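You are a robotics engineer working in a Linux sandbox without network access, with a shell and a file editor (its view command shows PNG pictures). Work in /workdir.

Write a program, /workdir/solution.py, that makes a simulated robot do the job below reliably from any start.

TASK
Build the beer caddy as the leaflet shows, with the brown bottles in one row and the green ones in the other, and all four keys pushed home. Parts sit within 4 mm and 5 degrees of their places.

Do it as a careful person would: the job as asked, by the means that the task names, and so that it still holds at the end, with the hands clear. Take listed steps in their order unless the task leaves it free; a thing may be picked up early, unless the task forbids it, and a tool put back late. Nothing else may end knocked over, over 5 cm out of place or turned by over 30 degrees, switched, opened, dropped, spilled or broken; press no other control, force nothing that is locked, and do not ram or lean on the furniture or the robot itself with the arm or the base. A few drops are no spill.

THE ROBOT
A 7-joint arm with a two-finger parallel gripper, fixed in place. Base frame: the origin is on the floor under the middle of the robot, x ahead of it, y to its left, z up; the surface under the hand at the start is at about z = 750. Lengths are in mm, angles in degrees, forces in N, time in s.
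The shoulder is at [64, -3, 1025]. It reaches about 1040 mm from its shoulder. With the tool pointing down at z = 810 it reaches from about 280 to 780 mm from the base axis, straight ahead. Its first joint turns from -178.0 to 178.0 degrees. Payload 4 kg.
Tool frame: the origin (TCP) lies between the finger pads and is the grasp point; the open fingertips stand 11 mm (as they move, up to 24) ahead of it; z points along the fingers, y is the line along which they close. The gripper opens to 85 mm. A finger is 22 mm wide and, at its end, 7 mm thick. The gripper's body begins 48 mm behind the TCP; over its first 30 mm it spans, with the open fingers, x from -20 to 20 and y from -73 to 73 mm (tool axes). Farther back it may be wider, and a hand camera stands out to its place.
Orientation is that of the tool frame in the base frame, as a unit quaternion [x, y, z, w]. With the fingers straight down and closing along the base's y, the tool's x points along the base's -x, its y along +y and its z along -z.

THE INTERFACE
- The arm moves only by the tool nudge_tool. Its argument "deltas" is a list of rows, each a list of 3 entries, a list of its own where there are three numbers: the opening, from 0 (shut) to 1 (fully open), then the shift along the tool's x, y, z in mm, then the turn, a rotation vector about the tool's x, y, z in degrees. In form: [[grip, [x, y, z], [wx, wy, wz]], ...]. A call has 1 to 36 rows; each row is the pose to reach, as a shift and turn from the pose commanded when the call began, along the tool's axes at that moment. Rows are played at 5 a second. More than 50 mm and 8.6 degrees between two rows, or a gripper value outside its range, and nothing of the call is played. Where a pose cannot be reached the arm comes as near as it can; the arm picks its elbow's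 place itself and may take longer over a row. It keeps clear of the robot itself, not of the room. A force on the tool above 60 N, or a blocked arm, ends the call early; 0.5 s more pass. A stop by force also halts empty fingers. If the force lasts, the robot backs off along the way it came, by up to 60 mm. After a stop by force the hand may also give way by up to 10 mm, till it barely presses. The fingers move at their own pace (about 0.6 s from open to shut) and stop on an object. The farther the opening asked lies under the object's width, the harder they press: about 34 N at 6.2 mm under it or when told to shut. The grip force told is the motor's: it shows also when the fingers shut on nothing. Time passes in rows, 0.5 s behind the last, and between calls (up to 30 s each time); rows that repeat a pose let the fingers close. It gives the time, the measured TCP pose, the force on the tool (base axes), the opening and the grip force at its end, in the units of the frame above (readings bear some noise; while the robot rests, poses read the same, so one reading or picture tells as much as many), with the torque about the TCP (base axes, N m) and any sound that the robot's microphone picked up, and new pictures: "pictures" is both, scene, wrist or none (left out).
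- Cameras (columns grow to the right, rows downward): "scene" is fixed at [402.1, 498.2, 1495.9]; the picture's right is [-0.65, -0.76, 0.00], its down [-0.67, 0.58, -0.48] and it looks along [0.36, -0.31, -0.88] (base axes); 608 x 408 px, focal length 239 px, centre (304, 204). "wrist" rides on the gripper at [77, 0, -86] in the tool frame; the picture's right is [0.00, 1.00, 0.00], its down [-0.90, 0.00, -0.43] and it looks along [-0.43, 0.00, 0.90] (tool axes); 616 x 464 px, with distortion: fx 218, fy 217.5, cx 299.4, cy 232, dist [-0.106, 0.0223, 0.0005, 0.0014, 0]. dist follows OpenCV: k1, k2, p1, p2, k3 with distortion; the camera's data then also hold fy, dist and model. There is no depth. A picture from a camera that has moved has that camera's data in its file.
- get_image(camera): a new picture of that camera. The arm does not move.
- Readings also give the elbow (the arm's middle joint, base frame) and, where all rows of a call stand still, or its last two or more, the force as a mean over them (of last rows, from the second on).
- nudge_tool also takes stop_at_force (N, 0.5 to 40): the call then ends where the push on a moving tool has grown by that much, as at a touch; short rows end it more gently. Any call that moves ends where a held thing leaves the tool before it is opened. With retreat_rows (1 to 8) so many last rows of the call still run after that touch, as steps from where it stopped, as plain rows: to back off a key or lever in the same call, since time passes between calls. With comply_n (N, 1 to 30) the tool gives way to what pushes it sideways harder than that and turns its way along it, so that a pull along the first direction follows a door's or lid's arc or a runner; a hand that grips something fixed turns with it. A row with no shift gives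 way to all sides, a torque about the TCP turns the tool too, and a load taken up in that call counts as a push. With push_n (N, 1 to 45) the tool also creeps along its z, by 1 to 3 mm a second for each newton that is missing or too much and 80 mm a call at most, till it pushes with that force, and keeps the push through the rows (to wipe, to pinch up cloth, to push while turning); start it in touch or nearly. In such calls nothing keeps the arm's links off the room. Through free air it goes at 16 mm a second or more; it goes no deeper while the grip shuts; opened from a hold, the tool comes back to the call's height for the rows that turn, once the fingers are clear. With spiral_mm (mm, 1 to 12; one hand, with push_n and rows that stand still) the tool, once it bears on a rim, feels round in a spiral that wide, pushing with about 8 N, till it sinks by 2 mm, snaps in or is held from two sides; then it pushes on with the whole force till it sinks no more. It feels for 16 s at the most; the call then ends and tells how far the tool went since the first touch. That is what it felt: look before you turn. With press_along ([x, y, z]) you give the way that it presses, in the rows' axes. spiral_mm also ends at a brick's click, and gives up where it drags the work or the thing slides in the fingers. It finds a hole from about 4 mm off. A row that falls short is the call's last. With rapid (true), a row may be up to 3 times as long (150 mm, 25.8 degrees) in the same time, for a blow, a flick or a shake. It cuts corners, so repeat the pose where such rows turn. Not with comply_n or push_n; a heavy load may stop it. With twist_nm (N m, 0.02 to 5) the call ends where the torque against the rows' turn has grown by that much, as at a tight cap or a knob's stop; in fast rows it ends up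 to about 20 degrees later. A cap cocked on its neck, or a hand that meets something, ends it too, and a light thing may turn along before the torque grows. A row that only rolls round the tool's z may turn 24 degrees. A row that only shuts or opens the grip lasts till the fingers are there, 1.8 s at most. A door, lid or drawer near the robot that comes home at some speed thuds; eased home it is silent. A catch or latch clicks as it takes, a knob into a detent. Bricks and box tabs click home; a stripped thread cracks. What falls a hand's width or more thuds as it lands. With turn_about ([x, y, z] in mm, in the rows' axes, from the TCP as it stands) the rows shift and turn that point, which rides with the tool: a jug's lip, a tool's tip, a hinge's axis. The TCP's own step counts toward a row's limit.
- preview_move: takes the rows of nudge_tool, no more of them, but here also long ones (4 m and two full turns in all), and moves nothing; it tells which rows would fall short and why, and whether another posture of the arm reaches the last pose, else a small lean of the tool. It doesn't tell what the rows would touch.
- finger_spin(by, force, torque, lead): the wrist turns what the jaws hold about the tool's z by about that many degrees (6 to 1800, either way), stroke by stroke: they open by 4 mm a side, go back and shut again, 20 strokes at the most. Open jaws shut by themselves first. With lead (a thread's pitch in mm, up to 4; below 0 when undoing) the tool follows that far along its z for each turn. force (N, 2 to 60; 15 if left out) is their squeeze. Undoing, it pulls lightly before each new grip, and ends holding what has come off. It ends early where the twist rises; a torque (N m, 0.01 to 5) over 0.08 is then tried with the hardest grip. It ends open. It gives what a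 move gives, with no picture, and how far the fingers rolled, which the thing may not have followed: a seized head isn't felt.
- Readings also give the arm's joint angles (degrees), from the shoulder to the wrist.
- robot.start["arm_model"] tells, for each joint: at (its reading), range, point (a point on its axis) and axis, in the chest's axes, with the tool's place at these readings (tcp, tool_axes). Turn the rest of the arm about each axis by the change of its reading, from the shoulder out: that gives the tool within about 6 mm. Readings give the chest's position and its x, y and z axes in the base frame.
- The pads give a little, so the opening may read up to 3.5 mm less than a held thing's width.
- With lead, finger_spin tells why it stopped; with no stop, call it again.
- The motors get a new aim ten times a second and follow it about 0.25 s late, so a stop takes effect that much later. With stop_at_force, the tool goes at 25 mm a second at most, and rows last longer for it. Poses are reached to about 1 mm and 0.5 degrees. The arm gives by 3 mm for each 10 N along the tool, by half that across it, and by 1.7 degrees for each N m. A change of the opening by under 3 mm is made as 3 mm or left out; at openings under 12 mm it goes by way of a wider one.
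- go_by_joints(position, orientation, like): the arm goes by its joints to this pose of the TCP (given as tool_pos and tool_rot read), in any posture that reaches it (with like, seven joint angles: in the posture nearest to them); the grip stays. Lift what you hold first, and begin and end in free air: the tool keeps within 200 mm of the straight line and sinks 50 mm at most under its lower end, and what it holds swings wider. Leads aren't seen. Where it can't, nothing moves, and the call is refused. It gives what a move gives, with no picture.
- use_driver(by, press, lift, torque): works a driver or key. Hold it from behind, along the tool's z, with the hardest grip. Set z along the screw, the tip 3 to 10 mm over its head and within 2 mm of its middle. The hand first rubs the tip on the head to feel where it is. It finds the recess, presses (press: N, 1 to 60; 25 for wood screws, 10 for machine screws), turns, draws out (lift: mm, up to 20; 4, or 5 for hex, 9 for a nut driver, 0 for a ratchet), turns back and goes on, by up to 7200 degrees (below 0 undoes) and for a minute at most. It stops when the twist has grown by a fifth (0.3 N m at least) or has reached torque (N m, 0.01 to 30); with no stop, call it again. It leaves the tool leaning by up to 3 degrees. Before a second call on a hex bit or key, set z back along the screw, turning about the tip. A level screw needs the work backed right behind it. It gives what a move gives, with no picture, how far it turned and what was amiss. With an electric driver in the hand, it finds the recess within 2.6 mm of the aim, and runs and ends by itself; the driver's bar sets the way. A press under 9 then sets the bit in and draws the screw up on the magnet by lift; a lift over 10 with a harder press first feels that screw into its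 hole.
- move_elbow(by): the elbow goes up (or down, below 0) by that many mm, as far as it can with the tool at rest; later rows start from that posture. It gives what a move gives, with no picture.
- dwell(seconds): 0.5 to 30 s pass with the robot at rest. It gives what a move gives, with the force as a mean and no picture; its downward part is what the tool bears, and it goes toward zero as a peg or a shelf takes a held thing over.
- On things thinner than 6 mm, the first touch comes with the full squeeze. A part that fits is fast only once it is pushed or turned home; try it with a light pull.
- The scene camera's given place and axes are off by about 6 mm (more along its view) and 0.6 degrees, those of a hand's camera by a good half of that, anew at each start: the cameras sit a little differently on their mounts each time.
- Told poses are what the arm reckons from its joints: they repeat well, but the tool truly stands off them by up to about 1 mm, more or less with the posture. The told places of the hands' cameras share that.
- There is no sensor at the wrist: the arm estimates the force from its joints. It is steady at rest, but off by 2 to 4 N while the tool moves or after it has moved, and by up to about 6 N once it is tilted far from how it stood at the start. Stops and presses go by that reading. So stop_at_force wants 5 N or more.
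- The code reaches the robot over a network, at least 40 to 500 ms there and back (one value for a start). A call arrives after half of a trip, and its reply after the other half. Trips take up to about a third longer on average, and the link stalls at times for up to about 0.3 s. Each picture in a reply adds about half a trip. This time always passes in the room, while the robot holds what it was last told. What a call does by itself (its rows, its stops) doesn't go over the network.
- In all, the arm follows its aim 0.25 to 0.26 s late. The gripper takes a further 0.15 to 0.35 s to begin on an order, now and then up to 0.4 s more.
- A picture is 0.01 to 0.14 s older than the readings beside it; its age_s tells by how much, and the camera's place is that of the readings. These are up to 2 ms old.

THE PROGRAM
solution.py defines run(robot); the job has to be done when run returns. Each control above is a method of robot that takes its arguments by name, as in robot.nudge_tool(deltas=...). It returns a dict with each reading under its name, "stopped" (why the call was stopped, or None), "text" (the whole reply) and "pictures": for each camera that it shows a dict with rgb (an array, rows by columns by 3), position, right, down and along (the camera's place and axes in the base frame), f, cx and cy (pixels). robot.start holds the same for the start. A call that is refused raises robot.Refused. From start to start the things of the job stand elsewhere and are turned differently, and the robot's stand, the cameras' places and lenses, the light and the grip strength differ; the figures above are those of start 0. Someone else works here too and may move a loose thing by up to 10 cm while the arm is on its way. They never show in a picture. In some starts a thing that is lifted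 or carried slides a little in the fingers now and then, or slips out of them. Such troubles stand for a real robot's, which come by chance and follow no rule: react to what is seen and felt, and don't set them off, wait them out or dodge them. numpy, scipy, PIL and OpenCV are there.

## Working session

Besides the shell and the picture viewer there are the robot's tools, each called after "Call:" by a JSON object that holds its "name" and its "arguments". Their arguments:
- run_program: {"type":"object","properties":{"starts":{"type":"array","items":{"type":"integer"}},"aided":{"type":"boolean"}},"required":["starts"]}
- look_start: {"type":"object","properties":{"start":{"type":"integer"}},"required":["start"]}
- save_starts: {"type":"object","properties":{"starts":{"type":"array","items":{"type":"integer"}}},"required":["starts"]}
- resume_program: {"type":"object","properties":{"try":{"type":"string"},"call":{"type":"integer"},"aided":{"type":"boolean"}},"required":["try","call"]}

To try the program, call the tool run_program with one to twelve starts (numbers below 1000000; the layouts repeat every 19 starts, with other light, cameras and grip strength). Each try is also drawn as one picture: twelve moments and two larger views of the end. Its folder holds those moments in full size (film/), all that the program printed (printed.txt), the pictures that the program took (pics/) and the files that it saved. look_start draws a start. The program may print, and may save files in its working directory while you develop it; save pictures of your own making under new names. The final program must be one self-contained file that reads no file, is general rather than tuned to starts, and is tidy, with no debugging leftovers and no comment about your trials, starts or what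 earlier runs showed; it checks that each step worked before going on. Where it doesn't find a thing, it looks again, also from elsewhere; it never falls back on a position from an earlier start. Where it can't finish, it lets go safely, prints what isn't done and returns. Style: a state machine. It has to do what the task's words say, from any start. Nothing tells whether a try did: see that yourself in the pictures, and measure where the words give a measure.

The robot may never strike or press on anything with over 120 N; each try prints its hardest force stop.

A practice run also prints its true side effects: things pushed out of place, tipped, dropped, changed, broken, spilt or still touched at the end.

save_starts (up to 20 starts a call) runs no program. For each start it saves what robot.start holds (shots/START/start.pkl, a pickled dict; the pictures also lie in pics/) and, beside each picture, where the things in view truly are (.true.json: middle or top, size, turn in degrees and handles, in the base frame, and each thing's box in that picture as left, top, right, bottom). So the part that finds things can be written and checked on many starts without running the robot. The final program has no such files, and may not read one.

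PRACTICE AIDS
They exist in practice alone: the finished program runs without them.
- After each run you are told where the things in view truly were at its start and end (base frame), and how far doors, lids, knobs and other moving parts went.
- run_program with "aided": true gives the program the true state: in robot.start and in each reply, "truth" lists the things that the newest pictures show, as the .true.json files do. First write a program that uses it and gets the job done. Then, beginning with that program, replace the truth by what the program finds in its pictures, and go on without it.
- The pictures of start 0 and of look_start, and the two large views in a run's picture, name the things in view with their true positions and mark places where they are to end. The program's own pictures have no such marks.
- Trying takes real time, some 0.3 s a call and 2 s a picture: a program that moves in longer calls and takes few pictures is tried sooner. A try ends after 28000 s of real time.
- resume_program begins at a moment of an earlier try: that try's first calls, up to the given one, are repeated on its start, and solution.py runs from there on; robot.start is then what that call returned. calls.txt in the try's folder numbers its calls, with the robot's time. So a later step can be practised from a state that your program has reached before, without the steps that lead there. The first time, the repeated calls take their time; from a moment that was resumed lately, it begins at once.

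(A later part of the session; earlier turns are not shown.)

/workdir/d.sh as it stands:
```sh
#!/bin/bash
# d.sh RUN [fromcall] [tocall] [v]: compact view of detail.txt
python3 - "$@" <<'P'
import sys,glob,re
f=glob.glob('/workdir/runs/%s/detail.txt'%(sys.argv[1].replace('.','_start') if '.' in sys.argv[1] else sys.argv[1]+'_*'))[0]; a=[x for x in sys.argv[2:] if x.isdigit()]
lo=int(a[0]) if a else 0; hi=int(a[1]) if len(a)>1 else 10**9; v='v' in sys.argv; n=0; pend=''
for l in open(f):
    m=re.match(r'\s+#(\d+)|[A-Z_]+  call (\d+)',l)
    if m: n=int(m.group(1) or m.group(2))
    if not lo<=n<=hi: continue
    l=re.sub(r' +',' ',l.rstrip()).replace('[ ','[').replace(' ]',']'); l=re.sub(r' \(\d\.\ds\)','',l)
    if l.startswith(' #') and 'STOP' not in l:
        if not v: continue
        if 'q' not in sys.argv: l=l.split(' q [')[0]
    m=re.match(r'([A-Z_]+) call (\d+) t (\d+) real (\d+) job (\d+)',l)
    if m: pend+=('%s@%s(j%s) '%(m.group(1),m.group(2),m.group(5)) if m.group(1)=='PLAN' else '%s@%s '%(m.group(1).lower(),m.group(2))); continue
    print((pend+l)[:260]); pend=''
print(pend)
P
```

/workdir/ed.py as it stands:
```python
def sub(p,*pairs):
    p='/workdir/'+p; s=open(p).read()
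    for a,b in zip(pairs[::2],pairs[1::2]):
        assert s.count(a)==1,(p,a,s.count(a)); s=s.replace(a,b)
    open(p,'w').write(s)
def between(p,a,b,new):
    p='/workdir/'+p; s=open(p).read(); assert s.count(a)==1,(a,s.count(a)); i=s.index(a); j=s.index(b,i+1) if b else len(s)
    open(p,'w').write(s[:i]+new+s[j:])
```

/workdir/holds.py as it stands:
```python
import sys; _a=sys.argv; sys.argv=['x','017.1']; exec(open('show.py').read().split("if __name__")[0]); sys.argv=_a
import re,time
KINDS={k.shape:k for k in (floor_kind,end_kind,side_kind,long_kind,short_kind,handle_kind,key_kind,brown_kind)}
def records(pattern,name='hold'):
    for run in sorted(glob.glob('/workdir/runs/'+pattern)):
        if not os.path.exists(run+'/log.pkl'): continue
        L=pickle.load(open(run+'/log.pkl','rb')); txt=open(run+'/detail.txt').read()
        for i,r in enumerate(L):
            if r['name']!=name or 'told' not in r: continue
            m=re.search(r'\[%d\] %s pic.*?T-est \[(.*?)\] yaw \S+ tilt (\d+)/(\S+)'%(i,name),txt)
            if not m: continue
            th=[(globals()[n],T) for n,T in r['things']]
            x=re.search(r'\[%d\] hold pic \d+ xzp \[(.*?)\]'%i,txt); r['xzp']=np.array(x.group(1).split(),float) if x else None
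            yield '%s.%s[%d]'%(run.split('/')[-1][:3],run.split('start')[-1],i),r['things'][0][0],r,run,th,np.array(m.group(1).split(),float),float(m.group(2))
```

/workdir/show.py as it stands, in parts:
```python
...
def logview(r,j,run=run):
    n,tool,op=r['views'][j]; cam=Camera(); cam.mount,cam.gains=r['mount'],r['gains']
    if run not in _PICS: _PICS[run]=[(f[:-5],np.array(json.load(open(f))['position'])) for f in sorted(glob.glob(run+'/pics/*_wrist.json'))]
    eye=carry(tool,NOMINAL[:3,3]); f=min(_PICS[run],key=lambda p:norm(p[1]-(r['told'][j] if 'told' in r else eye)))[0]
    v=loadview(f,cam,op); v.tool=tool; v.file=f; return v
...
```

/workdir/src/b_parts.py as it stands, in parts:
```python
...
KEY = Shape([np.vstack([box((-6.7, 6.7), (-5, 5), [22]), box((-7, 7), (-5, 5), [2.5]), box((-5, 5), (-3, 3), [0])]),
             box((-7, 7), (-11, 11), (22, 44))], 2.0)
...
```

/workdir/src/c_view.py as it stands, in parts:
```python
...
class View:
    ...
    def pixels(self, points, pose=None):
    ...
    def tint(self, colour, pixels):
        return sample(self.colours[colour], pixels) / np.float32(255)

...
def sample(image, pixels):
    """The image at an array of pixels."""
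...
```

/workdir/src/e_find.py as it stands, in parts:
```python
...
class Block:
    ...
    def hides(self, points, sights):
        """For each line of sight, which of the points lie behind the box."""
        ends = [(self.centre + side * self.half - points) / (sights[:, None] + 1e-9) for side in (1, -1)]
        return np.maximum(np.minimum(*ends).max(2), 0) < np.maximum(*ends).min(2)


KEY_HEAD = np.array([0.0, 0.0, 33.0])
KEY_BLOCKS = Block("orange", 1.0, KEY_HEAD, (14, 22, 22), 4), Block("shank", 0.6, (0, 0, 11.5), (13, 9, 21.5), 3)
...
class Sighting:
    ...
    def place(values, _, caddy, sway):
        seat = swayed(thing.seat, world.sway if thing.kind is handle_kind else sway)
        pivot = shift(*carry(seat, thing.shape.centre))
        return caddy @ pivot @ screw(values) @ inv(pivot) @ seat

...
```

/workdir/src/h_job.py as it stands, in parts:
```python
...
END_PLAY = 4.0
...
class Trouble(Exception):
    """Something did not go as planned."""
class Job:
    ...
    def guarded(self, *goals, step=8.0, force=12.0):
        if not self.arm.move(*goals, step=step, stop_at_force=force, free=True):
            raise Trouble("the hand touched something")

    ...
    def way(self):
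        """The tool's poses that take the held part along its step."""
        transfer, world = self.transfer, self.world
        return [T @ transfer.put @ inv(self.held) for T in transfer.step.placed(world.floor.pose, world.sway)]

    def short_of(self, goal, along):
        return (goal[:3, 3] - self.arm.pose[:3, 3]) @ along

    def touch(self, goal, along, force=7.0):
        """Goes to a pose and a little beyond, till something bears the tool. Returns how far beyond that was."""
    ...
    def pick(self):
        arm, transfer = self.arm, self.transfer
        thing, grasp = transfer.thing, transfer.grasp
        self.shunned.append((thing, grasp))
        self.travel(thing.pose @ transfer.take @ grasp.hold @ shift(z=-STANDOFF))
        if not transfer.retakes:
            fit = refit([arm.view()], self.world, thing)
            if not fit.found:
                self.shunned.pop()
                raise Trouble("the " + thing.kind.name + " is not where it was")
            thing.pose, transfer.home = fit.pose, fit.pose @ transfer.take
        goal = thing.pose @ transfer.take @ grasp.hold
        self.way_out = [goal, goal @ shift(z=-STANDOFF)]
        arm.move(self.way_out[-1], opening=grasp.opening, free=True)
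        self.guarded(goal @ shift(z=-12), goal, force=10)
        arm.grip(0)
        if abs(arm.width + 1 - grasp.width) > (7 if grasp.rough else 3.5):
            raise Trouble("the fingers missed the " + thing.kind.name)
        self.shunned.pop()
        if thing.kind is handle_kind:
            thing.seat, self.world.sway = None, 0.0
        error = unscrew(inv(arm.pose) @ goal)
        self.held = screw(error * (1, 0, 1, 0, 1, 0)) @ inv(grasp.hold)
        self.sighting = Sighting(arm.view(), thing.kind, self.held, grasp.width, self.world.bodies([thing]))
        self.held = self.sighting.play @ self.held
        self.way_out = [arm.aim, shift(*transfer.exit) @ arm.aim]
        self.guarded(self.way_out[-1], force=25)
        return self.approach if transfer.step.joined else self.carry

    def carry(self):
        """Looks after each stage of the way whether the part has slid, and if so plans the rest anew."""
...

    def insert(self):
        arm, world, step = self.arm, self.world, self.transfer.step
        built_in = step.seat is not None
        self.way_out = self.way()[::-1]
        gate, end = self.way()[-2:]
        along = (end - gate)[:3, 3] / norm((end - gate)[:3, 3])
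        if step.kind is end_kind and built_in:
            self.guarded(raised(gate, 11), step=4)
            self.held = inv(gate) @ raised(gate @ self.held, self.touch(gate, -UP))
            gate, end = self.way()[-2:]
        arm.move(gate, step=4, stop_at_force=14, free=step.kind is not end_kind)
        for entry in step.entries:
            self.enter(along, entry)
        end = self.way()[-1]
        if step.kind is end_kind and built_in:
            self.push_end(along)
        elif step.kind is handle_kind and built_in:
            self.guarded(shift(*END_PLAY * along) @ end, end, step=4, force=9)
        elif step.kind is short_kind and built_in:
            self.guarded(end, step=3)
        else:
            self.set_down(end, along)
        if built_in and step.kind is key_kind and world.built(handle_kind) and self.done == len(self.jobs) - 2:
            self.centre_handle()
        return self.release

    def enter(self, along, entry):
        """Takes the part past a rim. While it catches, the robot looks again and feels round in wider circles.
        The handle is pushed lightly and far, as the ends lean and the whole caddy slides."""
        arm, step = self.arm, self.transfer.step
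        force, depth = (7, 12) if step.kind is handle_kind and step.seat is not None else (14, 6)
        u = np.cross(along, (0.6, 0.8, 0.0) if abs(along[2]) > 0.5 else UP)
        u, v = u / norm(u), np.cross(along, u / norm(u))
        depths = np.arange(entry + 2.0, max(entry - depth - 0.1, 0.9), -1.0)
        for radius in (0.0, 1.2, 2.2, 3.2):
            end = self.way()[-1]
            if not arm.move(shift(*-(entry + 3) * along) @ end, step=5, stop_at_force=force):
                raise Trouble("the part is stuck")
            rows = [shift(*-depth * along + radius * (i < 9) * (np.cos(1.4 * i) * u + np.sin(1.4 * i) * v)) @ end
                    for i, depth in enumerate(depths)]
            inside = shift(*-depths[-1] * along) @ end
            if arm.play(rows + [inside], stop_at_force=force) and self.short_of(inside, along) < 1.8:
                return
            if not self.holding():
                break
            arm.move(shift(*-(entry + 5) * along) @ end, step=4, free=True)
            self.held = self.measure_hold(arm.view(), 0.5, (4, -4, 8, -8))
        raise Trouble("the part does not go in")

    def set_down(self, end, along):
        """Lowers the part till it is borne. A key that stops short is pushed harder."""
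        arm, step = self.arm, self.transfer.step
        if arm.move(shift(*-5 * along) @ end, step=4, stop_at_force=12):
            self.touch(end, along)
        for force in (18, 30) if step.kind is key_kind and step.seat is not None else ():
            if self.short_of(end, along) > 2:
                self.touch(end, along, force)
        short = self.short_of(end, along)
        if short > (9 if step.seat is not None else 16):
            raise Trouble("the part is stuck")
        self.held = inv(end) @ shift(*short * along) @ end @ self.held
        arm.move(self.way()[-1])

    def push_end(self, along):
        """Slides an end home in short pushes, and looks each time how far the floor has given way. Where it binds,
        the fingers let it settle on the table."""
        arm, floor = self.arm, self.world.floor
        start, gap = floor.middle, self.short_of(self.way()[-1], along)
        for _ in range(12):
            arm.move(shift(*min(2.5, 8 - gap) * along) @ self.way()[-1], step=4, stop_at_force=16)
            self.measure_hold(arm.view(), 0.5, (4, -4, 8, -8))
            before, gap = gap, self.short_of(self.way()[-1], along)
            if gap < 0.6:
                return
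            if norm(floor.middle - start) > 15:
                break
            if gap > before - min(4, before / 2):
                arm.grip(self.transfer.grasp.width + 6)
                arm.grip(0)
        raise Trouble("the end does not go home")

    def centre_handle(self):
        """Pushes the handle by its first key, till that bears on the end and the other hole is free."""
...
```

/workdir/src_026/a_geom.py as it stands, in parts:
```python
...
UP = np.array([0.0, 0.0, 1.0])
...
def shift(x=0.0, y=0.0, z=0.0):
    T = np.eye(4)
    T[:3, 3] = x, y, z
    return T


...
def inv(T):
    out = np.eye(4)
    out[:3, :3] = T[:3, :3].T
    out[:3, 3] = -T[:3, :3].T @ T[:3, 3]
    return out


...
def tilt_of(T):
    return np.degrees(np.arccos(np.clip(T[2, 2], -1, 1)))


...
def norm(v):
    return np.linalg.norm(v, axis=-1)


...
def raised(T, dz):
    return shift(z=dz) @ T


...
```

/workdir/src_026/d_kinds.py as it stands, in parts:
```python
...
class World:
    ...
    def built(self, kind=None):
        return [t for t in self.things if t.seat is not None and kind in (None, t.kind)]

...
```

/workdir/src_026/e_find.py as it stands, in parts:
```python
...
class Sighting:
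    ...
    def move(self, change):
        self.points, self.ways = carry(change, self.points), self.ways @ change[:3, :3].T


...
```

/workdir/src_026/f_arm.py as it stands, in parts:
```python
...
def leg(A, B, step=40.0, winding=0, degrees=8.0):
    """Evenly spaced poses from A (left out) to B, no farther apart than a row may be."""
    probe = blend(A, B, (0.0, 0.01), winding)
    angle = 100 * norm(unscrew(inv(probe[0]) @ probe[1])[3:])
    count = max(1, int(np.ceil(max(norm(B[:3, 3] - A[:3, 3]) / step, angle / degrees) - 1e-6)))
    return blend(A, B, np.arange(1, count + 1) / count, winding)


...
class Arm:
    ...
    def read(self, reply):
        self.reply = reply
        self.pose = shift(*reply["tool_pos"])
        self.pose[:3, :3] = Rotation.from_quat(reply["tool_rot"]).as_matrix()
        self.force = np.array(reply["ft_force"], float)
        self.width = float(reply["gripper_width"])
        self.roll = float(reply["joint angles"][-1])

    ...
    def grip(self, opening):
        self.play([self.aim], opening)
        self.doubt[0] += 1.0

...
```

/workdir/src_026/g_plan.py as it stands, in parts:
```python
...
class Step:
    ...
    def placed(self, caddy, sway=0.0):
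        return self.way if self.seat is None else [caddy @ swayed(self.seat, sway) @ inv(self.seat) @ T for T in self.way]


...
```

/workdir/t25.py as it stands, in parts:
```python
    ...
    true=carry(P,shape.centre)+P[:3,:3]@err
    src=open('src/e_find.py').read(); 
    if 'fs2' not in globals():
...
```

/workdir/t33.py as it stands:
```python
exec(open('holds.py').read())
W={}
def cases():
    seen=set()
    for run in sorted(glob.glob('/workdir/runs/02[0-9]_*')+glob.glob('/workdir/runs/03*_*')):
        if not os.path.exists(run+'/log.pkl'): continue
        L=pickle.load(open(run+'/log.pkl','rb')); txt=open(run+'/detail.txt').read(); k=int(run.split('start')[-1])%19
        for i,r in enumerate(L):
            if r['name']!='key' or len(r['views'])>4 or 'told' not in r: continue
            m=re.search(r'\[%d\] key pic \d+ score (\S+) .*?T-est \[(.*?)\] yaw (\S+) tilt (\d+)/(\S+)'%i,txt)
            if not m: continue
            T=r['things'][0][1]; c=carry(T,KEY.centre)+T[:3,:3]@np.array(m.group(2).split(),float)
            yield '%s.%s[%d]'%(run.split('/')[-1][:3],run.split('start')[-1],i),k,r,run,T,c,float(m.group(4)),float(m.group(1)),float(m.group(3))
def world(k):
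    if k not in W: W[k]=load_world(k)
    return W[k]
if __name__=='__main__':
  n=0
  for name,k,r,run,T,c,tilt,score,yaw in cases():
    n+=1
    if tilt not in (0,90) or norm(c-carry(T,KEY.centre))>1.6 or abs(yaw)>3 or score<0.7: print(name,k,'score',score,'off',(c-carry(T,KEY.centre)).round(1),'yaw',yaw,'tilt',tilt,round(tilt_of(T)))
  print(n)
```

```bash
cd /workdir; ./d.sh 026.33 199 225 v; echo; ./d.sh 026.30 457 490 v | cut -c1-200
```

```text
PLAN@199(j4)  plan side: side at [555.9 -290.2 798.] tilt 0 g0 -> [0. 67.5 35.]
inspect@199 pick@199  #200 rows 13 sf None p [511.5 -210. 1077.4] F [-2.3 0.9 -0.8] w 34.1
 #201 rows 12 sf None p [494.2 -294.8 995.9] F [-0.2 -0.3 -1.9] w 34.1
 #202 rows 5 sf 20 p [493.7 -295.3 883.9] F [0.7 0. 0.4] w 34.1
 [54] refit pic 203 side d [0. 0. -0.1] sh 0.99 n 133 T-est [-0.8 0.3 0.] yaw 0.6 tilt 0/0.0
 #204 rows 2 sf None p [493.9 -295.4 884.2] F [0.7 0. 0.4] w 24.8
 #205 rows 8 sf 10 p [494.3 -295.2 834.9] F [0.1 -1. 1.2] w 24.8
 #206 rows 1 sf None p [494.3 -295.2 835.] F [0.1 -0.9 1.5] w 8.8
 #208 rows 7 sf 25 p [494.1 -295.2 879.6] F [0.2 1.2 -2.9] w 8.8
carry@208  #209 rows 19 sf None p [455.2 -78.1 1126.7] F [1.1 0.2 -1.8] w 8.8
 [56] slide pic 210 still sh 0.89 n 67 T-est [0.6 -0.1 0.4] yaw 0.5 tilt 1/0.7
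 #211 rows 6 sf 20 p [431. -68.8 976.6] F [1.3 0. -1.1] w 8.8
 [57] slide pic 212 still sh 0.75 n 67 T-est [1. 0.5 0.3] yaw 0.4 tilt 0/0.4
approach@212  #213 rows 7 sf 15 p [453.2 -68. 951.1] F [0. -2. -2.3] w 8.8
align@213  [58] slide pic 214 still sh 0.91 n 67 T-est [0.7 0.6 -0.] yaw 0.4 tilt 0/0.1
 [59] hold pic 214 xzp [-0. 0.4 -0.1] cad [-0.4 0.3 0.3 -0. 0.] sh 0.82 n 59 sup 0.82 T-est [0.6 0. 0.5] yaw 0.5 tilt 0/0.2 | T-est [0.9 0.2 -0.3]
insert@214  #215 rows 3 sf 14 p [452.3 -69.2 946.7] F [0.5 -0.7 -2.7] w 8.8
 #216 rows 2 sf 14 p [451.6 -68.6 945.6] F [0.1 -1.2 -2.5] w 8.8
 #217 rows 10 sf 14 p [452.2 -68.6 936.7] F [-1. -1.9 -1.6] w 8.8
 #218 rows 8 sf 14 p [452.1 -68.8 905.8] F [1.8 -0.8 -1.8] w 8.8
 #219 rows 10 sf 14 p [452.5 -68.2 897.1] F [0.6 -1.7 0.1] w 8.8
 #220 rows 9 sf 12 p [452.2 -69. 890.3] F [0.2 -0.6 -2.6] w 8.8
 #220 STOP stopped in row 5: the force on the tool changed by as much a [0.2 -0.6 -2.6]
TROUBLE the part is stuck
recover@220  #221 rows 21 sf 30 p [428.5 -69.5 978.4] F [-0.3 -0.9 -7.4] w 9.2
carry@221  UNEXPECTED caddy floor [491.0, -28.0, 829.0] yaw 93.0 tilt 16 off 75
 UNEXPECTED caddy end [499.0, -102.0, 975.0] yaw -88.0 tilt 12 off 94
 UNEXPECTED caddy end [489.0, 110.0, 915.0] yaw -87.0 tilt 19 off 42
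 UNEXPECTED caddy side [426.0, -12.0, 932.0] yaw 92.0 tilt 8 off 10
 UNEXPECTED wedge key [496.0, -136.0, 874.0] yaw -88.0 tilt 12 off 40
 UNEXPECTED wedge key [486.0, 88.0, 809.0] yaw -87.0 tilt 19 off 49
 [60] slide pic 222 SLID [1.3 3.5 -5.7] sh 0.64 n 67 T-est [1.7 -2. 0.] yaw 0.3 tilt 8/5.5
 #223 rows 3 sf None p [430.2 -71. 981.1] F [0.1 -1.8 -5.5] w 9.2
 UNEXPECTED caddy floor [491.0, -16.0, 835.0] yaw 93.0 tilt 11 off 78
 UNEXPECTED caddy end [500.0, -103.0, 974.0] yaw -88.0 tilt 7 off 92
 UNEXPECTED caddy end [491.0, 114.0, 933.0] yaw -87.0 tilt 14 off 57
 UNEXPECTED wedge key [496.0, -128.0, 870.0] yaw -88.0 tilt 7 off 36
 UNEXPECTED wedge key [486.0, 101.0, 826.0] yaw -87.0 tilt 14 off 58
 [61] slide pic 224 still sh 0.68 n 67 T-est [1.2 -2.2 -0.2] yaw 0.3 tilt 3/0.2
approach@224  #225 rows 7 sf 15 p [451.4 -70.4 954.6] F [-0.8 1.1 -6.2] w 9.2
align@225  UNEXPECTED caddy floor [513.0, -14.0, 809.0] yaw 93.0 tilt 10 off 47
 UNEXPECTED caddy end [522.0, -102.0, 948.0] yaw -88.0 tilt 6 off 64
 UNEXPECTED caddy end [512.0, 115.0, 908.0] yaw -87.0 tilt 13 off 30
 UNEXPECTED wedge key [518.0, -127.0, 843.0] yaw -88.0 tilt 7 off 46
 UNEXPECTED wedge key [508.0, 103.0, 802.0] yaw -87.0 tilt 13 off 28
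 [62] slide pic 226 still sh 0.68 n 67 T-est [1.2 -1.6 -0.2] yaw 0.3 tilt 2/0.3
 [63] hold pic 226 xzp [-0. 0.4 -0.2] cad [0.4 -2.8 0.1 -0.2 0.] sh 0.95 n 72 sup 0.25 T-est [1. -1. 0.4] yaw -0.1 tilt 2/0.1 | T-est [-9.4 8.2 45.9]
TROUBLE the caddy is not where it was


PLAN@457(j12)  plan green bottle: green bottle at [344.4 340.9 853.5] tilt 0 g0 -> [65.6 -33. 26.]
inspect@457 pick@457  #458 rows 19 sf None p [332.7 338. 992.5] F [0.3 -0.3 -0.2] w 52.4
 [128] refit pic 459 green bottle d [-1.1 -0.8] sh 0.62 n 86 T?
 #460 rows 2 sf None p [331.2 337.5 992.6] F [0.5 -0.2 0.] w 52.4
 #461 rows 8 sf 10 p [341.9 339.4 943.7] F [0.4 -0.6 -0.6] w 52.4
 #462 rows 1 sf None p [341.9 339.4 944.] F [0.4 -0.7 0.] w 26.0
 #464 rows 7 sf 25 p [341.9 338.8 988.2] F [-0.1 0.2 -5.5] w 26.0
carry@464  #465 rows 12 sf None p [347.5 226.6 1262.1] F [-0.5 0.2 -4.4] w 25.7
 #466 rows 11 sf None p [367.8 -112.2 1244.8] F [0.3 1.2 -5.2] w 25.7
 [130] slide pic 467 still sh 0.51 n 85 T?
 #468 rows 4 sf 20 p [375.2 -125.4 1176.9] F [-0.3 1.7 -4.9] w 25.7
 [131] slide pic 469 still sh 0.62 n 85 T?
approach@469  #470 rows 21 sf 15 p [385.6 -158.4 1059.6] F [1. 0.8 -5.5] w 25.7
align@470  [132] slide pic 471 still sh 0.52 n 85 T?
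 [133] hold pic 471 xzp [-0.5 -0.3 -0.1] cad [-0.1 -0.2 -0.2 -0. 0.] sh 0.69 n 74 sup 0.73 T? | T-est [-0. 0.5 0.2]
insert@471  #472 rows 3 sf 14 p [384.8 -157.7 1054.4] F [1.7 1.6 -4.6] w 25.7
 #473 rows 2 sf 14 p [384.8 -158. 1053.2] F [1. 1.2 -3.7] w 25.7
 #474 rows 10 sf 14 p [384.5 -157.7 1044.5] F [0.6 1.3 -4.9] w 25.7
 #475 rows 5 sf 14 p [385. -157.9 1024.5] F [0.8 0.9 -4.1] w 25.7
 #476 rows 10 sf 14 p [384.8 -157.8 1015.4] F [0.1 0.8 -5.2] w 25.7
 #477 rows 14 sf 12 p [385.2 -158.3 978.5] F [0.3 -0.2 -2.9] w 25.7
 #477 STOP stopped in row 13: the force on the tool changed by as much [0.3 -0.2 -2.9]
TROUBLE the part is stuck
recover@477  #478 rows 36 sf 30 p [374.9 -124.3 1120.3] F [-0.6 0.4 -5.6] w 25.7
 #479 rows 12 sf 30 p [375.5 -124.2 1174.9] F [-0.1 0.6 -4.9] w 25.7
carry@479  [134] slide pic 480 SLID [1.6 4.3 -1.7] sh 0.52 n 85 T?
 #481 rows 3 sf None p [375.7 -124.8 1180.4] F [-0.7 1.2 -5.1] w 25.7
 [135] slide pic 482 still sh 0.52 n 85 T?
approach@482  #483 rows 21 sf 15 p [386.5 -158.6 1069.1] F [2.4 1.7 6.3] w 25.7
align@483  [136] slide pic 484 SLID [-2. -0.3 6.8] sh 0.69 n 85 T?
 [137] hold pic 484 xzp [0.3 0.1 -0.1] cad [0.1 -0.2 -0.1 0. 0.] sh 0.65 n 72 sup 0.74 T? | T-est [-0.1 0.6 0.1]
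 #485 rows 2 sf 12.0 p [385.8 -158.1 1068.1] F [3.1 1. 9.6] w 25.7
 [138] slide pic 486 SLID [3.7 13.2 7.7] sh 0.64 n 85 T?
 [139] hold pic 486 xzp [0.3 0.1 -0.1] cad [-0.3 -0.1 0.2 -0. 0.] sh 0.68 n 81 sup 0.73 T? | T-est [0.1 0.7 -0.2]
 #487 rows 5 sf 12.0 p [382.1 -154.6 1074.] F [0.7 2.1 -5.5] w 25.7
 [140] slide pic 488 still sh 0.63 n 85 T?
 [141] hold pic 488 xzp [0.7 -0.4 0.3] cad [-0.2 0.3 0.3 -0. 0.] sh 0.63 n 76 sup 0.75 T? | T-est [0.4 0.4 -0.3]
 #489 rows 2 sf 12.0 p [382.2 -156. 1075.1] F [0.7 2. -5.1] w 25.7
 [142] slide pic 490 still sh 0.46 n 85 T?
 [143] hold pic 490 xzp [0.2 0.1 0.] cad [0.3 0.1 0.2 0.1 0.] sh 0.65 n 77 sup 0.77 T? | T-est [0.1 0.4 -0.2]
insert@490 
```

```bash
cd /workdir; cat ed.py; cat > /tmp/e1.py <<'E'
exec(open('ed.py').read())
J='src/h_job.py'; F='src/e_find.py'
between(J,'    def insert(self):','    def enter(self','''    def insert(self):
        arm, step = self.arm, self.transfer.step
        self.way_out = self.way()[::-1]
        if step.kind is end_kind and step.seat is not None:
            gate = self.way()[-2]
            self.guarded(raised(gate, 11), step=4)
            self.held = inv(gate) @ raised(gate @ self.held, self.touch(gate, -UP))
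        arm.move(self.way()[-2], step=4, stop_at_force=14, free=step.kind is not end_kind)
        for entry in step.entries:
            self.enter(self.heading(), entry)
        return self.seat

    def seat(self):
        """Takes the part the rest of its way. One that binds there is let go, as it would lift the caddy if pulled."""
        world, step = self.world, self.transfer.step
        end, along = self.way()[-1], self.heading()
        if step.seat is None:
            if self.set_down(along, ()) > 16:
                raise Trouble("something is in the way")
        elif step.kind is end_kind:
            self.push_end(along)
        elif step.kind is handle_kind:
            self.guarded(shift(*END_PLAY * along) @ end, end, step=4, force=9)
        elif step.kind is short_kind:
            self.arm.move(end, step=3, stop_at_force=12, free=True)
        else:
            self.set_down(along, (18, 30) if step.kind is key_kind or self.transfer.retakes else ())
            if step.kind is key_kind and world.built(handle_kind) and self.done == len(self.jobs) - 2:
                self.centre_handle()
        return self.release

''')
between(J,'    def set_down(self','    def push_end(self','''    def set_down(self, along, pushes):
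        """Lowers the part till it is borne, then pushes with each of some forces while it is short of its place.
        Returns how far short it has stopped."""
        arm, end = self.arm, self.way()[-1]
        if arm.move(shift(*-5 * along) @ end, step=4, stop_at_force=12):
            self.touch(end, along)
        for force in pushes:
            if self.short_of(end, along) > 2:
                self.touch(end, along, force)
        short = self.short_of(end, along)
        arm.move(shift(*-short * along) @ end)
        return short

''')
sub(J,'''            if gap < 0.6:
                return
            if norm(floor.middle - start) > 15:
                break
''','''            if gap < 0.6 or norm(floor.middle - start) > 15:
                break
''','''                arm.grip(0)
        raise Trouble("the end does not go home")
''','''                arm.grip(0)
''','''    def short_of(self, goal, along):''','''    def heading(self):
        """The direction of the step's last leg."""
        gate, end = self.way()[-2:]
        return (end - gate)[:3, 3] / norm((end - gate)[:3, 3])

    def short_of(self, goal, along):''')
E
grep -n "self.way()\[-1\]" src/h_job.py
```

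```text
def sub(p,*pairs):
    p='/workdir/'+p; s=open(p).read()
    for a,b in zip(pairs[::2],pairs[1::2]):
        assert s.count(a)==1,(p,a,s.count(a)); s=s.replace(a,b)
    open(p,'w').write(s)
def between(p,a,b,new):
    p='/workdir/'+p; s=open(p).read(); assert s.count(a)==1,(a,s.count(a)); i=s.index(a); j=s.index(b,i+1) if b else len(s)
    open(p,'w').write(s[:i]+new+s[j:])
307:        end = self.way()[-1]
329:            end = self.way()[-1]
355:        arm.move(self.way()[-1])
361:        start, gap = floor.middle, self.short_of(self.way()[-1], along)
363:            arm.move(shift(*min(2.5, 8 - gap) * along) @ self.way()[-1], step=4, stop_at_force=16)
365:            before, gap = gap, self.short_of(self.way()[-1], along)
381:            self.arm.move(shift(*END_PLAY * inward) @ self.way()[-1], step=2, stop_at_force=8)
382:            self.arm.move(self.way()[-1], step=2)
457:                dropped_in = norm((arm.pose - self.way()[-1])[:2, 3]) < 15
```

```bash
cd /workdir; python3 - <<'E'
s=open('/tmp/e1.py').read()
s=s.replace('''        arm.move(shift(*-short * along) @ end)
        return short''','''        self.held = inv(end) @ shift(*short * along) @ end @ self.held
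        arm.move(self.way()[-1])
        return short''')
s+='''
sub(J,"""        if fit.error > 0.9 and transfer.retakes < 2:
            gate, end = step.placed(world.floor.pose, world.sway)[-2:]
            thing.seat, thing.pose = None, fit.pose
            transfer.take, transfer.exit = transfer.put, (gate - end)[:3, 3]
""","""        if fit.error > 0.9 and transfer.retakes < 3:
            gate, end = step.placed(world.floor.pose, world.sway)[-2:]
            in_line = norm(np.cross(fit.values[:3], step.along)) < 3 and norm(fit.values[3:6]) < 8
            thing.seat, thing.pose, transfer.take = None, fit.pose, transfer.put
            transfer.exit = None if in_line and transfer.retakes != 1 else (gate - end)[:3, 3]
""","""One that is askew is put in again.\\"\\"\\"""","""One that is short of it is pushed on,
        and else put in again.\\"\\"\\"""",
"""        self.way_out = [arm.aim, shift(*transfer.exit) @ arm.aim]
""","""        if transfer.exit is None:
            self.way_out = self.way()[::-1]
            return self.seat
        self.way_out = [arm.aim, shift(*transfer.exit) @ arm.aim]
""",
"""            if not fit.found:
                self.shunned.pop()
                raise Trouble("the " + thing.kind.name + " is not where it was")
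            thing.pose, transfer.home = fit.pose, fit.pose @ transfer.take
""","""            self.shunned.pop()
            self.confirm(thing, fit.found, fit.pose)
            self.shunned.append((thing, grasp))
            transfer.home = thing.pose @ transfer.take
""")
sub(F,"(0, 4, 8, 14, 22)","(0, 4, 8, 14, 22, 30)")
'''
open('/tmp/e1.py','w').write(s)
E
python3 /tmp/e1.py; sed -n '/def pick/,/def carry/p' src/h_job.py; ./d.sh 026.31 185 300 | cut -c1-230
```

```text
    def pick(self):
        arm, transfer = self.arm, self.transfer
        thing, grasp = transfer.thing, transfer.grasp
        self.shunned.append((thing, grasp))
        self.travel(thing.pose @ transfer.take @ grasp.hold @ shift(z=-STANDOFF))
        if not transfer.retakes:
            fit = refit([arm.view()], self.world, thing)
            self.shunned.pop()
            self.confirm(thing, fit.found, fit.pose)
            self.shunned.append((thing, grasp))
            transfer.home = thing.pose @ transfer.take
        goal = thing.pose @ transfer.take @ grasp.hold
        self.way_out = [goal, goal @ shift(z=-STANDOFF)]
        arm.move(self.way_out[-1], opening=grasp.opening, free=True)
        self.guarded(goal @ shift(z=-12), goal, force=10)
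        arm.grip(0)
        if abs(arm.width + 1 - grasp.width) > (7 if grasp.rough else 3.5):
            raise Trouble("the fingers missed the " + thing.kind.name)
        self.shunned.pop()
        if thing.kind is handle_kind:
            thing.seat, self.world.sway = None, 0.0
        error = unscrew(inv(arm.pose) @ goal)
        self.held = screw(error * (1, 0, 1, 0, 1, 0)) @ inv(grasp.hold)
        self.sighting = Sighting(arm.view(), thing.kind, self.held, grasp.width, self.world.bodies([thing]))
        self.held = self.sighting.play @ self.held
        if transfer.exit is None:
            self.way_out = self.way()[::-1]
            return self.seat
        self.way_out = [arm.aim, shift(*transfer.exit) @ arm.aim]
        self.guarded(self.way_out[-1], force=25)
        return self.approach if transfer.step.joined else self.carry

    def carry(self):
PLAN@185(j2)  plan floor key: key at [380.4 549.9 772.] tilt 0 g8 -> [115.4 0. 4.]
inspect@185  [54] key pic 191 score 0.05 at [390.2 555.3 776.8] z [-16. 24. -96.] T-est [3.7 -9.5 2.] yaw 8.5 tilt 0/163.2
 UNEXPECTED wedge key [382.0, 551.0, 772.0] yaw -35.0 tilt 0 off 10
 [55] key pic 197 score 0.07 at [381.4 551.3 771.5] z [-2. 0. 100.] T-est [-0.7 -0.1 0.5] yaw -0.3 tilt 0/1.1
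TROUBLE the key is not where it was
recover@197 rise@198 survey@198  [56] key pic 215 score 0.87 at [415.7 114.4 757.] z [-100. 0. 0.] T-est [0. 1.4 0.2] yaw -37.5 tilt 90/90.0
 [57] key pic 215 score 0.57 at [603.2 179.7 780.] z [0. 0. 100.] T-est [-1. -0.3 0.] yaw -1.7 tilt 0/0.0
 [58] stock pic 215 ['handl 511,226 t0', 'short 434,-266 t0', 'short 594,-266 t0', 'long 514,-310 t0', 'side 514,-354 t0', 'side 514,-398 t0', 'brown 396,299 t0', 'brown 516,294 t0', 'brown 632,281 t0', 'green 386,389 t0', 'green 
PLAN@215(j2)  plan set down the key: key at [603.2 179.7 780.] tilt 0 g7 -> [380. 550. 750.]
inspect@215  UNEXPECTED wedge key [747.0, 141.0, 772.0] yaw 140.0 tilt 0 off 149
 [59] key pic 220 score 0.81 at [602.9 179.4 780.] z [0. 0. 100.] T-est [-0.9 -0.8 0.] yaw 1.0 tilt 0/0.0
pick@220  [60] refit pic 225 key d [0.1 0.3 0.8] sh 0.86 n 64 T-est [-1.1 -0.6 0.] yaw 0.2 tilt 0/0.0
carry@230  [62] slide pic 234 SLID [-1.6 4.5 -0.2] sh 0.97 n 38 T-est [-0.7 0.2 3.2] yaw -0.1 tilt 0/0.3
 [63] slide pic 236 still sh 0.95 n 38 T-est [-1.7 0.4 2.9] yaw 0.5 tilt 0/0.1
approach@236  #237 STOP stopped in row 5: the force on the tool changed by as much a [-0.7 -1. 0.7]
TROUBLE the hand touched something
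recover@237 carry@238  [64] slide pic 239 still sh 0.97 n 38 T-est [-1.1 0.1 3.4] yaw 0.5 tilt 1/0.4
 [65] slide pic 241 still sh 0.97 n 38 T-est [-1.1 0.5 3.4] yaw -0.0 tilt 1/0.3
approach@241  #242 STOP stopped in row 5: the force on the tool changed by as much a [0.1 0.5 2.2]
TROUBLE the hand touched something
recover@242 carry@243  [66] slide pic 244 still sh 0.95 n 38 T-est [-1.5 0.2 3.] yaw 0.1 tilt 0/0.5
 [67] slide pic 249 still sh 0.92 n 38 T-est [-2. -0.8 3.2] yaw 0.0 tilt 0/0.2
approach@249 align@250  [68] slide pic 251 SLID [-1.8 1.9 0.4] sh 0.92 n 38 T-est [-2.6 -1.2 5.5] yaw 0.0 tilt 0/0.6
 [69] hold pic 251 xzp [-0.3 -0.4 0.1] cad [0.3 -0.2 0. -0. 0.] sh 0.72 n 29 sup 0.90 T-est [-2.9 -1.3 5.2] yaw 0.0 tilt 0/0.7 | T-est [0. 0.8 -0.]
 UNEXPECTED wedge key [605.0, 178.0, 819.0] yaw -62.0 tilt 0 off 6
 [70] slide pic 253 SLID [-2.5 2. 1.7] sh 0.97 n 38 T-est [-3.6 -0.5 7.6] yaw 0.1 tilt 0/1.8
 [71] hold pic 253 xzp [0.3 -0.2 0.] cad [0. -0.3 -0. 0. 0.] sh 0.66 n 27 sup 0.92 T-est [-3.3 -0.5 7.3] yaw 0.1 tilt 0/1.8 | T-est [0.3 0.9 0.]
 UNEXPECTED wedge key [606.0, 177.0, 822.0] yaw -62.0 tilt 2 off 8
 [72] slide pic 255 still sh 0.97 n 38 T-est [-3.7 -0.8 7.4] yaw 0.1 tilt 2/0.3
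 [73] hold pic 255 xzp [0. -0.3 0.1] cad [0.3 -0.3 0.1 -0.1 0.] sh 0.74 n 29 sup 0.89 T-est [-3.7 -0.8 7.1] yaw 0.1 tilt 2/0.3 | T-est [0.1 0.9 -0.1]
insert@255  touch beyond 4.6
release@265 survey@267  UNEXPECTED wedge key [578.0, 181.0, 769.0] yaw -129.0 tilt 90 off 27
 [74] key pic 283 score 0.91 at [415.8 114.3 757.] z [-100. 0. 0.] T-est [0. 1.2 0.2] yaw -37.9 tilt 90/90.0
 [75] key pic 283 score 0.81 at [577.7 181.9 769.] z [0. 100. 0.] T-est [0.5 0. -0.8] yaw 0.4 tilt 90/90.0
 [76] key pic 283 score -0.05 at [750.9 137.8 772.] z [0. 0. -100.] T-est [3.8 -3.2 -0.] yaw 39.4 tilt 0/180.0
 [77] stock pic 283 ['handl 511,226 t0', 'short 434,-266 t0', 'short 594,-266 t0', 'long 514,-310 t0', 'side 514,-354 t0', 'side 514,-398 t0', 'brown 516,294 t0', 'brown 396,299 t0', 'brown 632,280 t0', 'green 386,389 t0', 'green 
PLAN@283(j2)  plan set down the key: key at [415.8 114.3 757.] tilt 90 g28 -> [476.9 552.1 757.]
inspect@283  [78] key pic 289 score 0.83 at [415.9 114.1 757.] z [-100. 0. 0.] T-est [-0. 1.1 -0.1] yaw -36.9 tilt 90/90.0
pick@289  [79] refit pic 292 key d [-0.3 0.2 0.8] sh 0.82 n 75 T-est [0. 1.4 0.1] yaw -37.7 tilt 90/90.0
carry@297  [81] slide pic 301 still sh 0.87 n 63 T-est [-0.1 -0.4 0.5] yaw 30.7 tilt 90/90.2
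```

```bash
cd /workdir; cat show.py | head -40; python3 show.py 026.31 54:0 54:1 55:2 55:3 raw s=4 c=2 pad=45
```

```text
exec(open('/workdir/dev.py').read())
# show.py RUN idx[:view] ... [s=scale] [c=cols] [raw] [full]
run=glob.glob('/workdir/runs/%s'%(sys.argv[1].replace('.','_start') if '.' in sys.argv[1] else sys.argv[1]+'_*'))[0]; L=pickle.load(open(run+'/log.pkl','rb')); opt=dict(a.split('=') for a in sys.argv[2:] if '=' in a); ims=[]
_PICS={}
def logview(r,j,run=run):
    n,tool,op=r['views'][j]; cam=Camera(); cam.mount,cam.gains=r['mount'],r['gains']
    if run not in _PICS: _PICS[run]=[(f[:-5],np.array(json.load(open(f))['position'])) for f in sorted(glob.glob(run+'/pics/*_wrist.json'))]
    eye=carry(tool,NOMINAL[:3,3]); f=min(_PICS[run],key=lambda p:norm(p[1]-(r['told'][j] if 'told' in r else eye)))[0]
    v=loadview(f,cam,op); v.tool=tool; v.file=f; return v
if __name__=='__main__':
  for a in [a for a in sys.argv[2:] if a[0].isdigit()]:
    r=L[int(a.split(':')[0])]; th=[(globals()[n],T) for n,T in r['things'] if n not in('PEDESTAL','LEAFLET')]
    for j in ([int(a.split(':')[1])] if ':' in a else range(len(r['views']))):
        v=logview(r,j); crop=(0,0,616,464)
        if 'full' not in sys.argv:
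            P=v.pixels(carry(th[0][1],th[0][0].corners)); pad=int(opt.get('pad',25)); lo=np.clip(P.min(0)-pad,0,(600,450)); hi=np.clip(P.max(0)+pad,16,(616,464)); crop=(*lo,*hi)
        if 'crop' in opt: crop=eval(opt['crop'])
        if 'raw' in sys.argv or 'both' in sys.argv: ims.append(overlay(v,[],s=int(opt.get('s',2)),crop=crop))
        if 'raw' not in sys.argv: ims.append(overlay(v,th,s=int(opt.get('s',2)),crop=crop))
  tile(ims,int(opt.get('c',3)))
```

View /workdir/v/a.png

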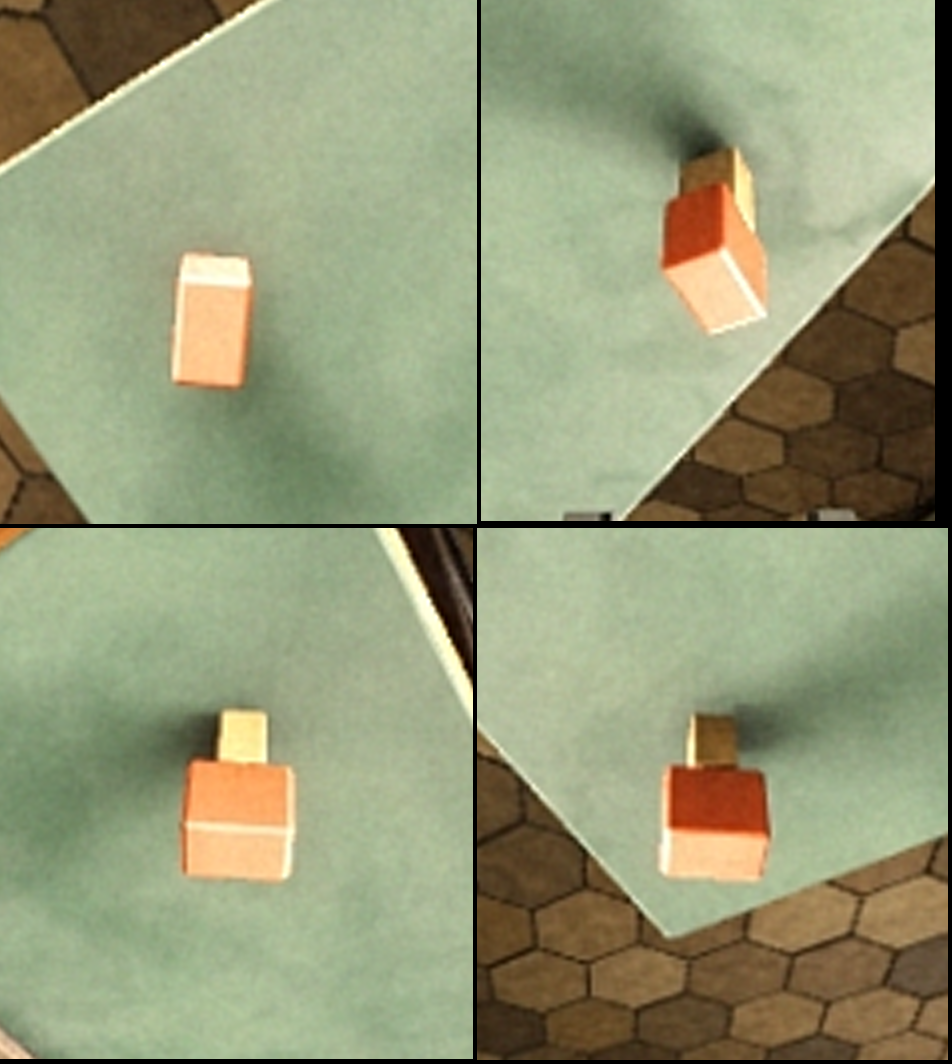

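```bash
cd /workdir; cat > t45.py <<'E'
exec(open('t33.py').read().split("if __name__")[0])
# colours on true key faces, per face
rows=[]
for name,k,r,run,T,c,tilt,score,yaw in cases():
    if not(norm(c-carry(T,KEY.centre))<1.6 and abs(yaw)<3 and abs(tilt-tilt_of(T))<3): continue
    for j in range(len(r['views'])):
        v=logview(r,j,run)
        for b,(blk,oth) in enumerate((KEY_BLOCKS,KEY_BLOCKS[::-1])):
            s=v.eye-carry(T,KEY_HEAD); s=(s/norm(s))@T[:3,:3]
            a=np.maximum(blk.areas@s,0)*~oth.hides(blk.spots,s[None])[0]
            n=len(a)//6
            for f in range(6):
                idx=np.flatnonzero((a>0)&(np.argmax(np.abs(blk.areas),1)*2+(blk.areas.sum(1)>0)==f))
                if len(idx)>4 and a[idx].sum()>40:
                    px=v.pixels(carry(T,blk.spots[idx]))
                    if sample(v.unmasked,px).min()<.9: continue
                    rgb=np.median(sample(v.rgb,px),0); rows.append((b,*rgb,*(rgb*v.camera.gains),np.median(v.tint(blk.colour,px)),np.median(v.tint('orange',px)),int(name.split('.')[1].split('[')[0])))
rows=np.array(rows); pickle.dump(rows,open('keycols.pkl','wb'))
for b in (0,1):
    q=rows[(rows[:,0]==b)&(rows[:,1]>235)]; L=np.log(q[:,4:7]+6); o=np.argsort(L[:,0]-L[:,1])
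    print('block',b,len(q))
    for i in o[::max(1,len(o)//22)]: print(q[i,1:4].round(),'warm %.2f cool %.2f own %.2f orange %.2f start %d'%(L[i,0]-L[i,1],L[i,2]-L[i,1],*q[i,7:]))
E
OMP_NUM_THREADS=1 python3 t45.py
```

```text
block 0 92
[255. 246. 208.] warm -0.10 cool -0.11 own 0.00 orange 0.00 start 31
[254. 204. 147.] warm 0.08 cool -0.27 own 0.00 orange 0.00 start 31
[253. 206. 167.] warm 0.17 cool -0.24 own 0.00 orange 0.00 start 29
[252. 201. 153.] warm 0.19 cool -0.29 own 0.00 orange 0.00 start 29
[253. 168. 100.] warm 0.27 cool -0.44 own 0.00 orange 0.00 start 31
[248. 175. 124.] warm 0.31 cool -0.36 own 0.31 orange 0.31 start 29
[243. 165. 112.] warm 0.34 cool -0.40 own 0.40 orange 0.40 start 29
[253. 163. 100.] warm 0.39 cool -0.49 own 0.42 orange 0.42 start 29
[249. 156. 104.] warm 0.42 cool -0.42 own 0.87 orange 0.87 start 29
[251. 155. 106.] warm 0.44 cool -0.40 own 1.00 orange 1.00 start 29
[249. 151.  92.] warm 0.46 cool -0.50 own 0.91 orange 0.91 start 29
[253. 166. 106.] warm 0.48 cool -0.48 own 1.00 orange 1.00 start 22
[238. 154.  98.] warm 0.49 cool -0.48 own 1.00 orange 1.00 start 22
[245. 140.  78.] warm 0.51 cool -0.58 own 0.95 orange 0.95 start 29
[250. 151.  95.] warm 0.53 cool -0.53 own 1.00 orange 1.00 start 28
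[247. 135.  71.] warm 0.56 cool -0.58 own 1.00 orange 1.00 start 21
[238. 135.  75.] warm 0.58 cool -0.58 own 1.00 orange 1.00 start 19
[249. 135.  72.] warm 0.60 cool -0.63 own 1.00 orange 1.00 start 30
[243. 132.  72.] warm 0.62 cool -0.60 own 1.00 orange 1.00 start 19
[244. 110.  55.] warm 0.64 cool -0.59 own 1.00 orange 1.00 start 31
[246. 125.  65.] warm 0.66 cool -0.66 own 1.00 orange 1.00 start 30
[241. 115.  57.] warm 0.68 cool -0.68 own 1.00 orange 1.00 start 29
[242. 116.  55.] warm 0.71 cool -0.70 own 1.00 orange 1.00 start 34
block 1 21
[255. 238. 158.] warm -0.06 cool -0.34 own 0.99 orange 0.00 start 31
[245. 233. 199.] warm 0.02 cool -0.18 own 0.96 orange 0.00 start 29
[245. 228. 191.] warm 0.04 cool -0.20 own 0.95 orange 0.00 start 29
[237. 218. 175.] warm 0.05 cool -0.24 own 1.00 orange 0.00 start 29
[250. 230. 182.] warm 0.05 cool -0.26 own 1.00 orange 0.00 start 29
[237. 218. 166.] warm 0.06 cool -0.24 own 1.00 orange 0.00 start 21
[244. 219. 152.] warm 0.09 cool -0.33 own 1.00 orange 0.00 start 21
[244. 216. 164.] warm 0.09 cool -0.30 own 1.00 orange 0.00 start 29
[244. 216. 164.] warm 0.09 cool -0.30 own 1.00 orange 0.00 start 29
[236. 208. 157.] warm 0.10 cool -0.30 own 1.00 orange 0.00 start 29
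[252. 245. 192.] warm 0.10 cool -0.29 own 1.00 orange 0.00 start 22
[238. 229. 176.] warm 0.11 cool -0.30 own 1.00 orange 0.00 start 22
[245. 235. 183.] warm 0.11 cool -0.29 own 1.00 orange 0.00 start 22
[245. 233. 175.] warm 0.12 cool -0.32 own 1.00 orange 0.00 start 22
[240. 208. 129.] warm 0.12 cool -0.44 own 1.00 orange 0.00 start 21
[244. 212. 148.] warm 0.13 cool -0.35 own 1.00 orange 0.00 start 34
[251. 218. 146.] warm 0.13 cool -0.39 own 1.00 orange 0.00 start 34
[242. 227. 173.] warm 0.13 cool -0.31 own 1.00 orange 0.00 start 22
[250. 232. 181.] warm 0.14 cool -0.29 own 1.00 orange 0.00 start 22
[240. 209. 139.] warm 0.15 cool -0.43 own 1.00 orange 0.00 start 30
[242. 209. 142.] warm 0.15 cool -0.42 own 1.00 orange 0.00 start 30
```

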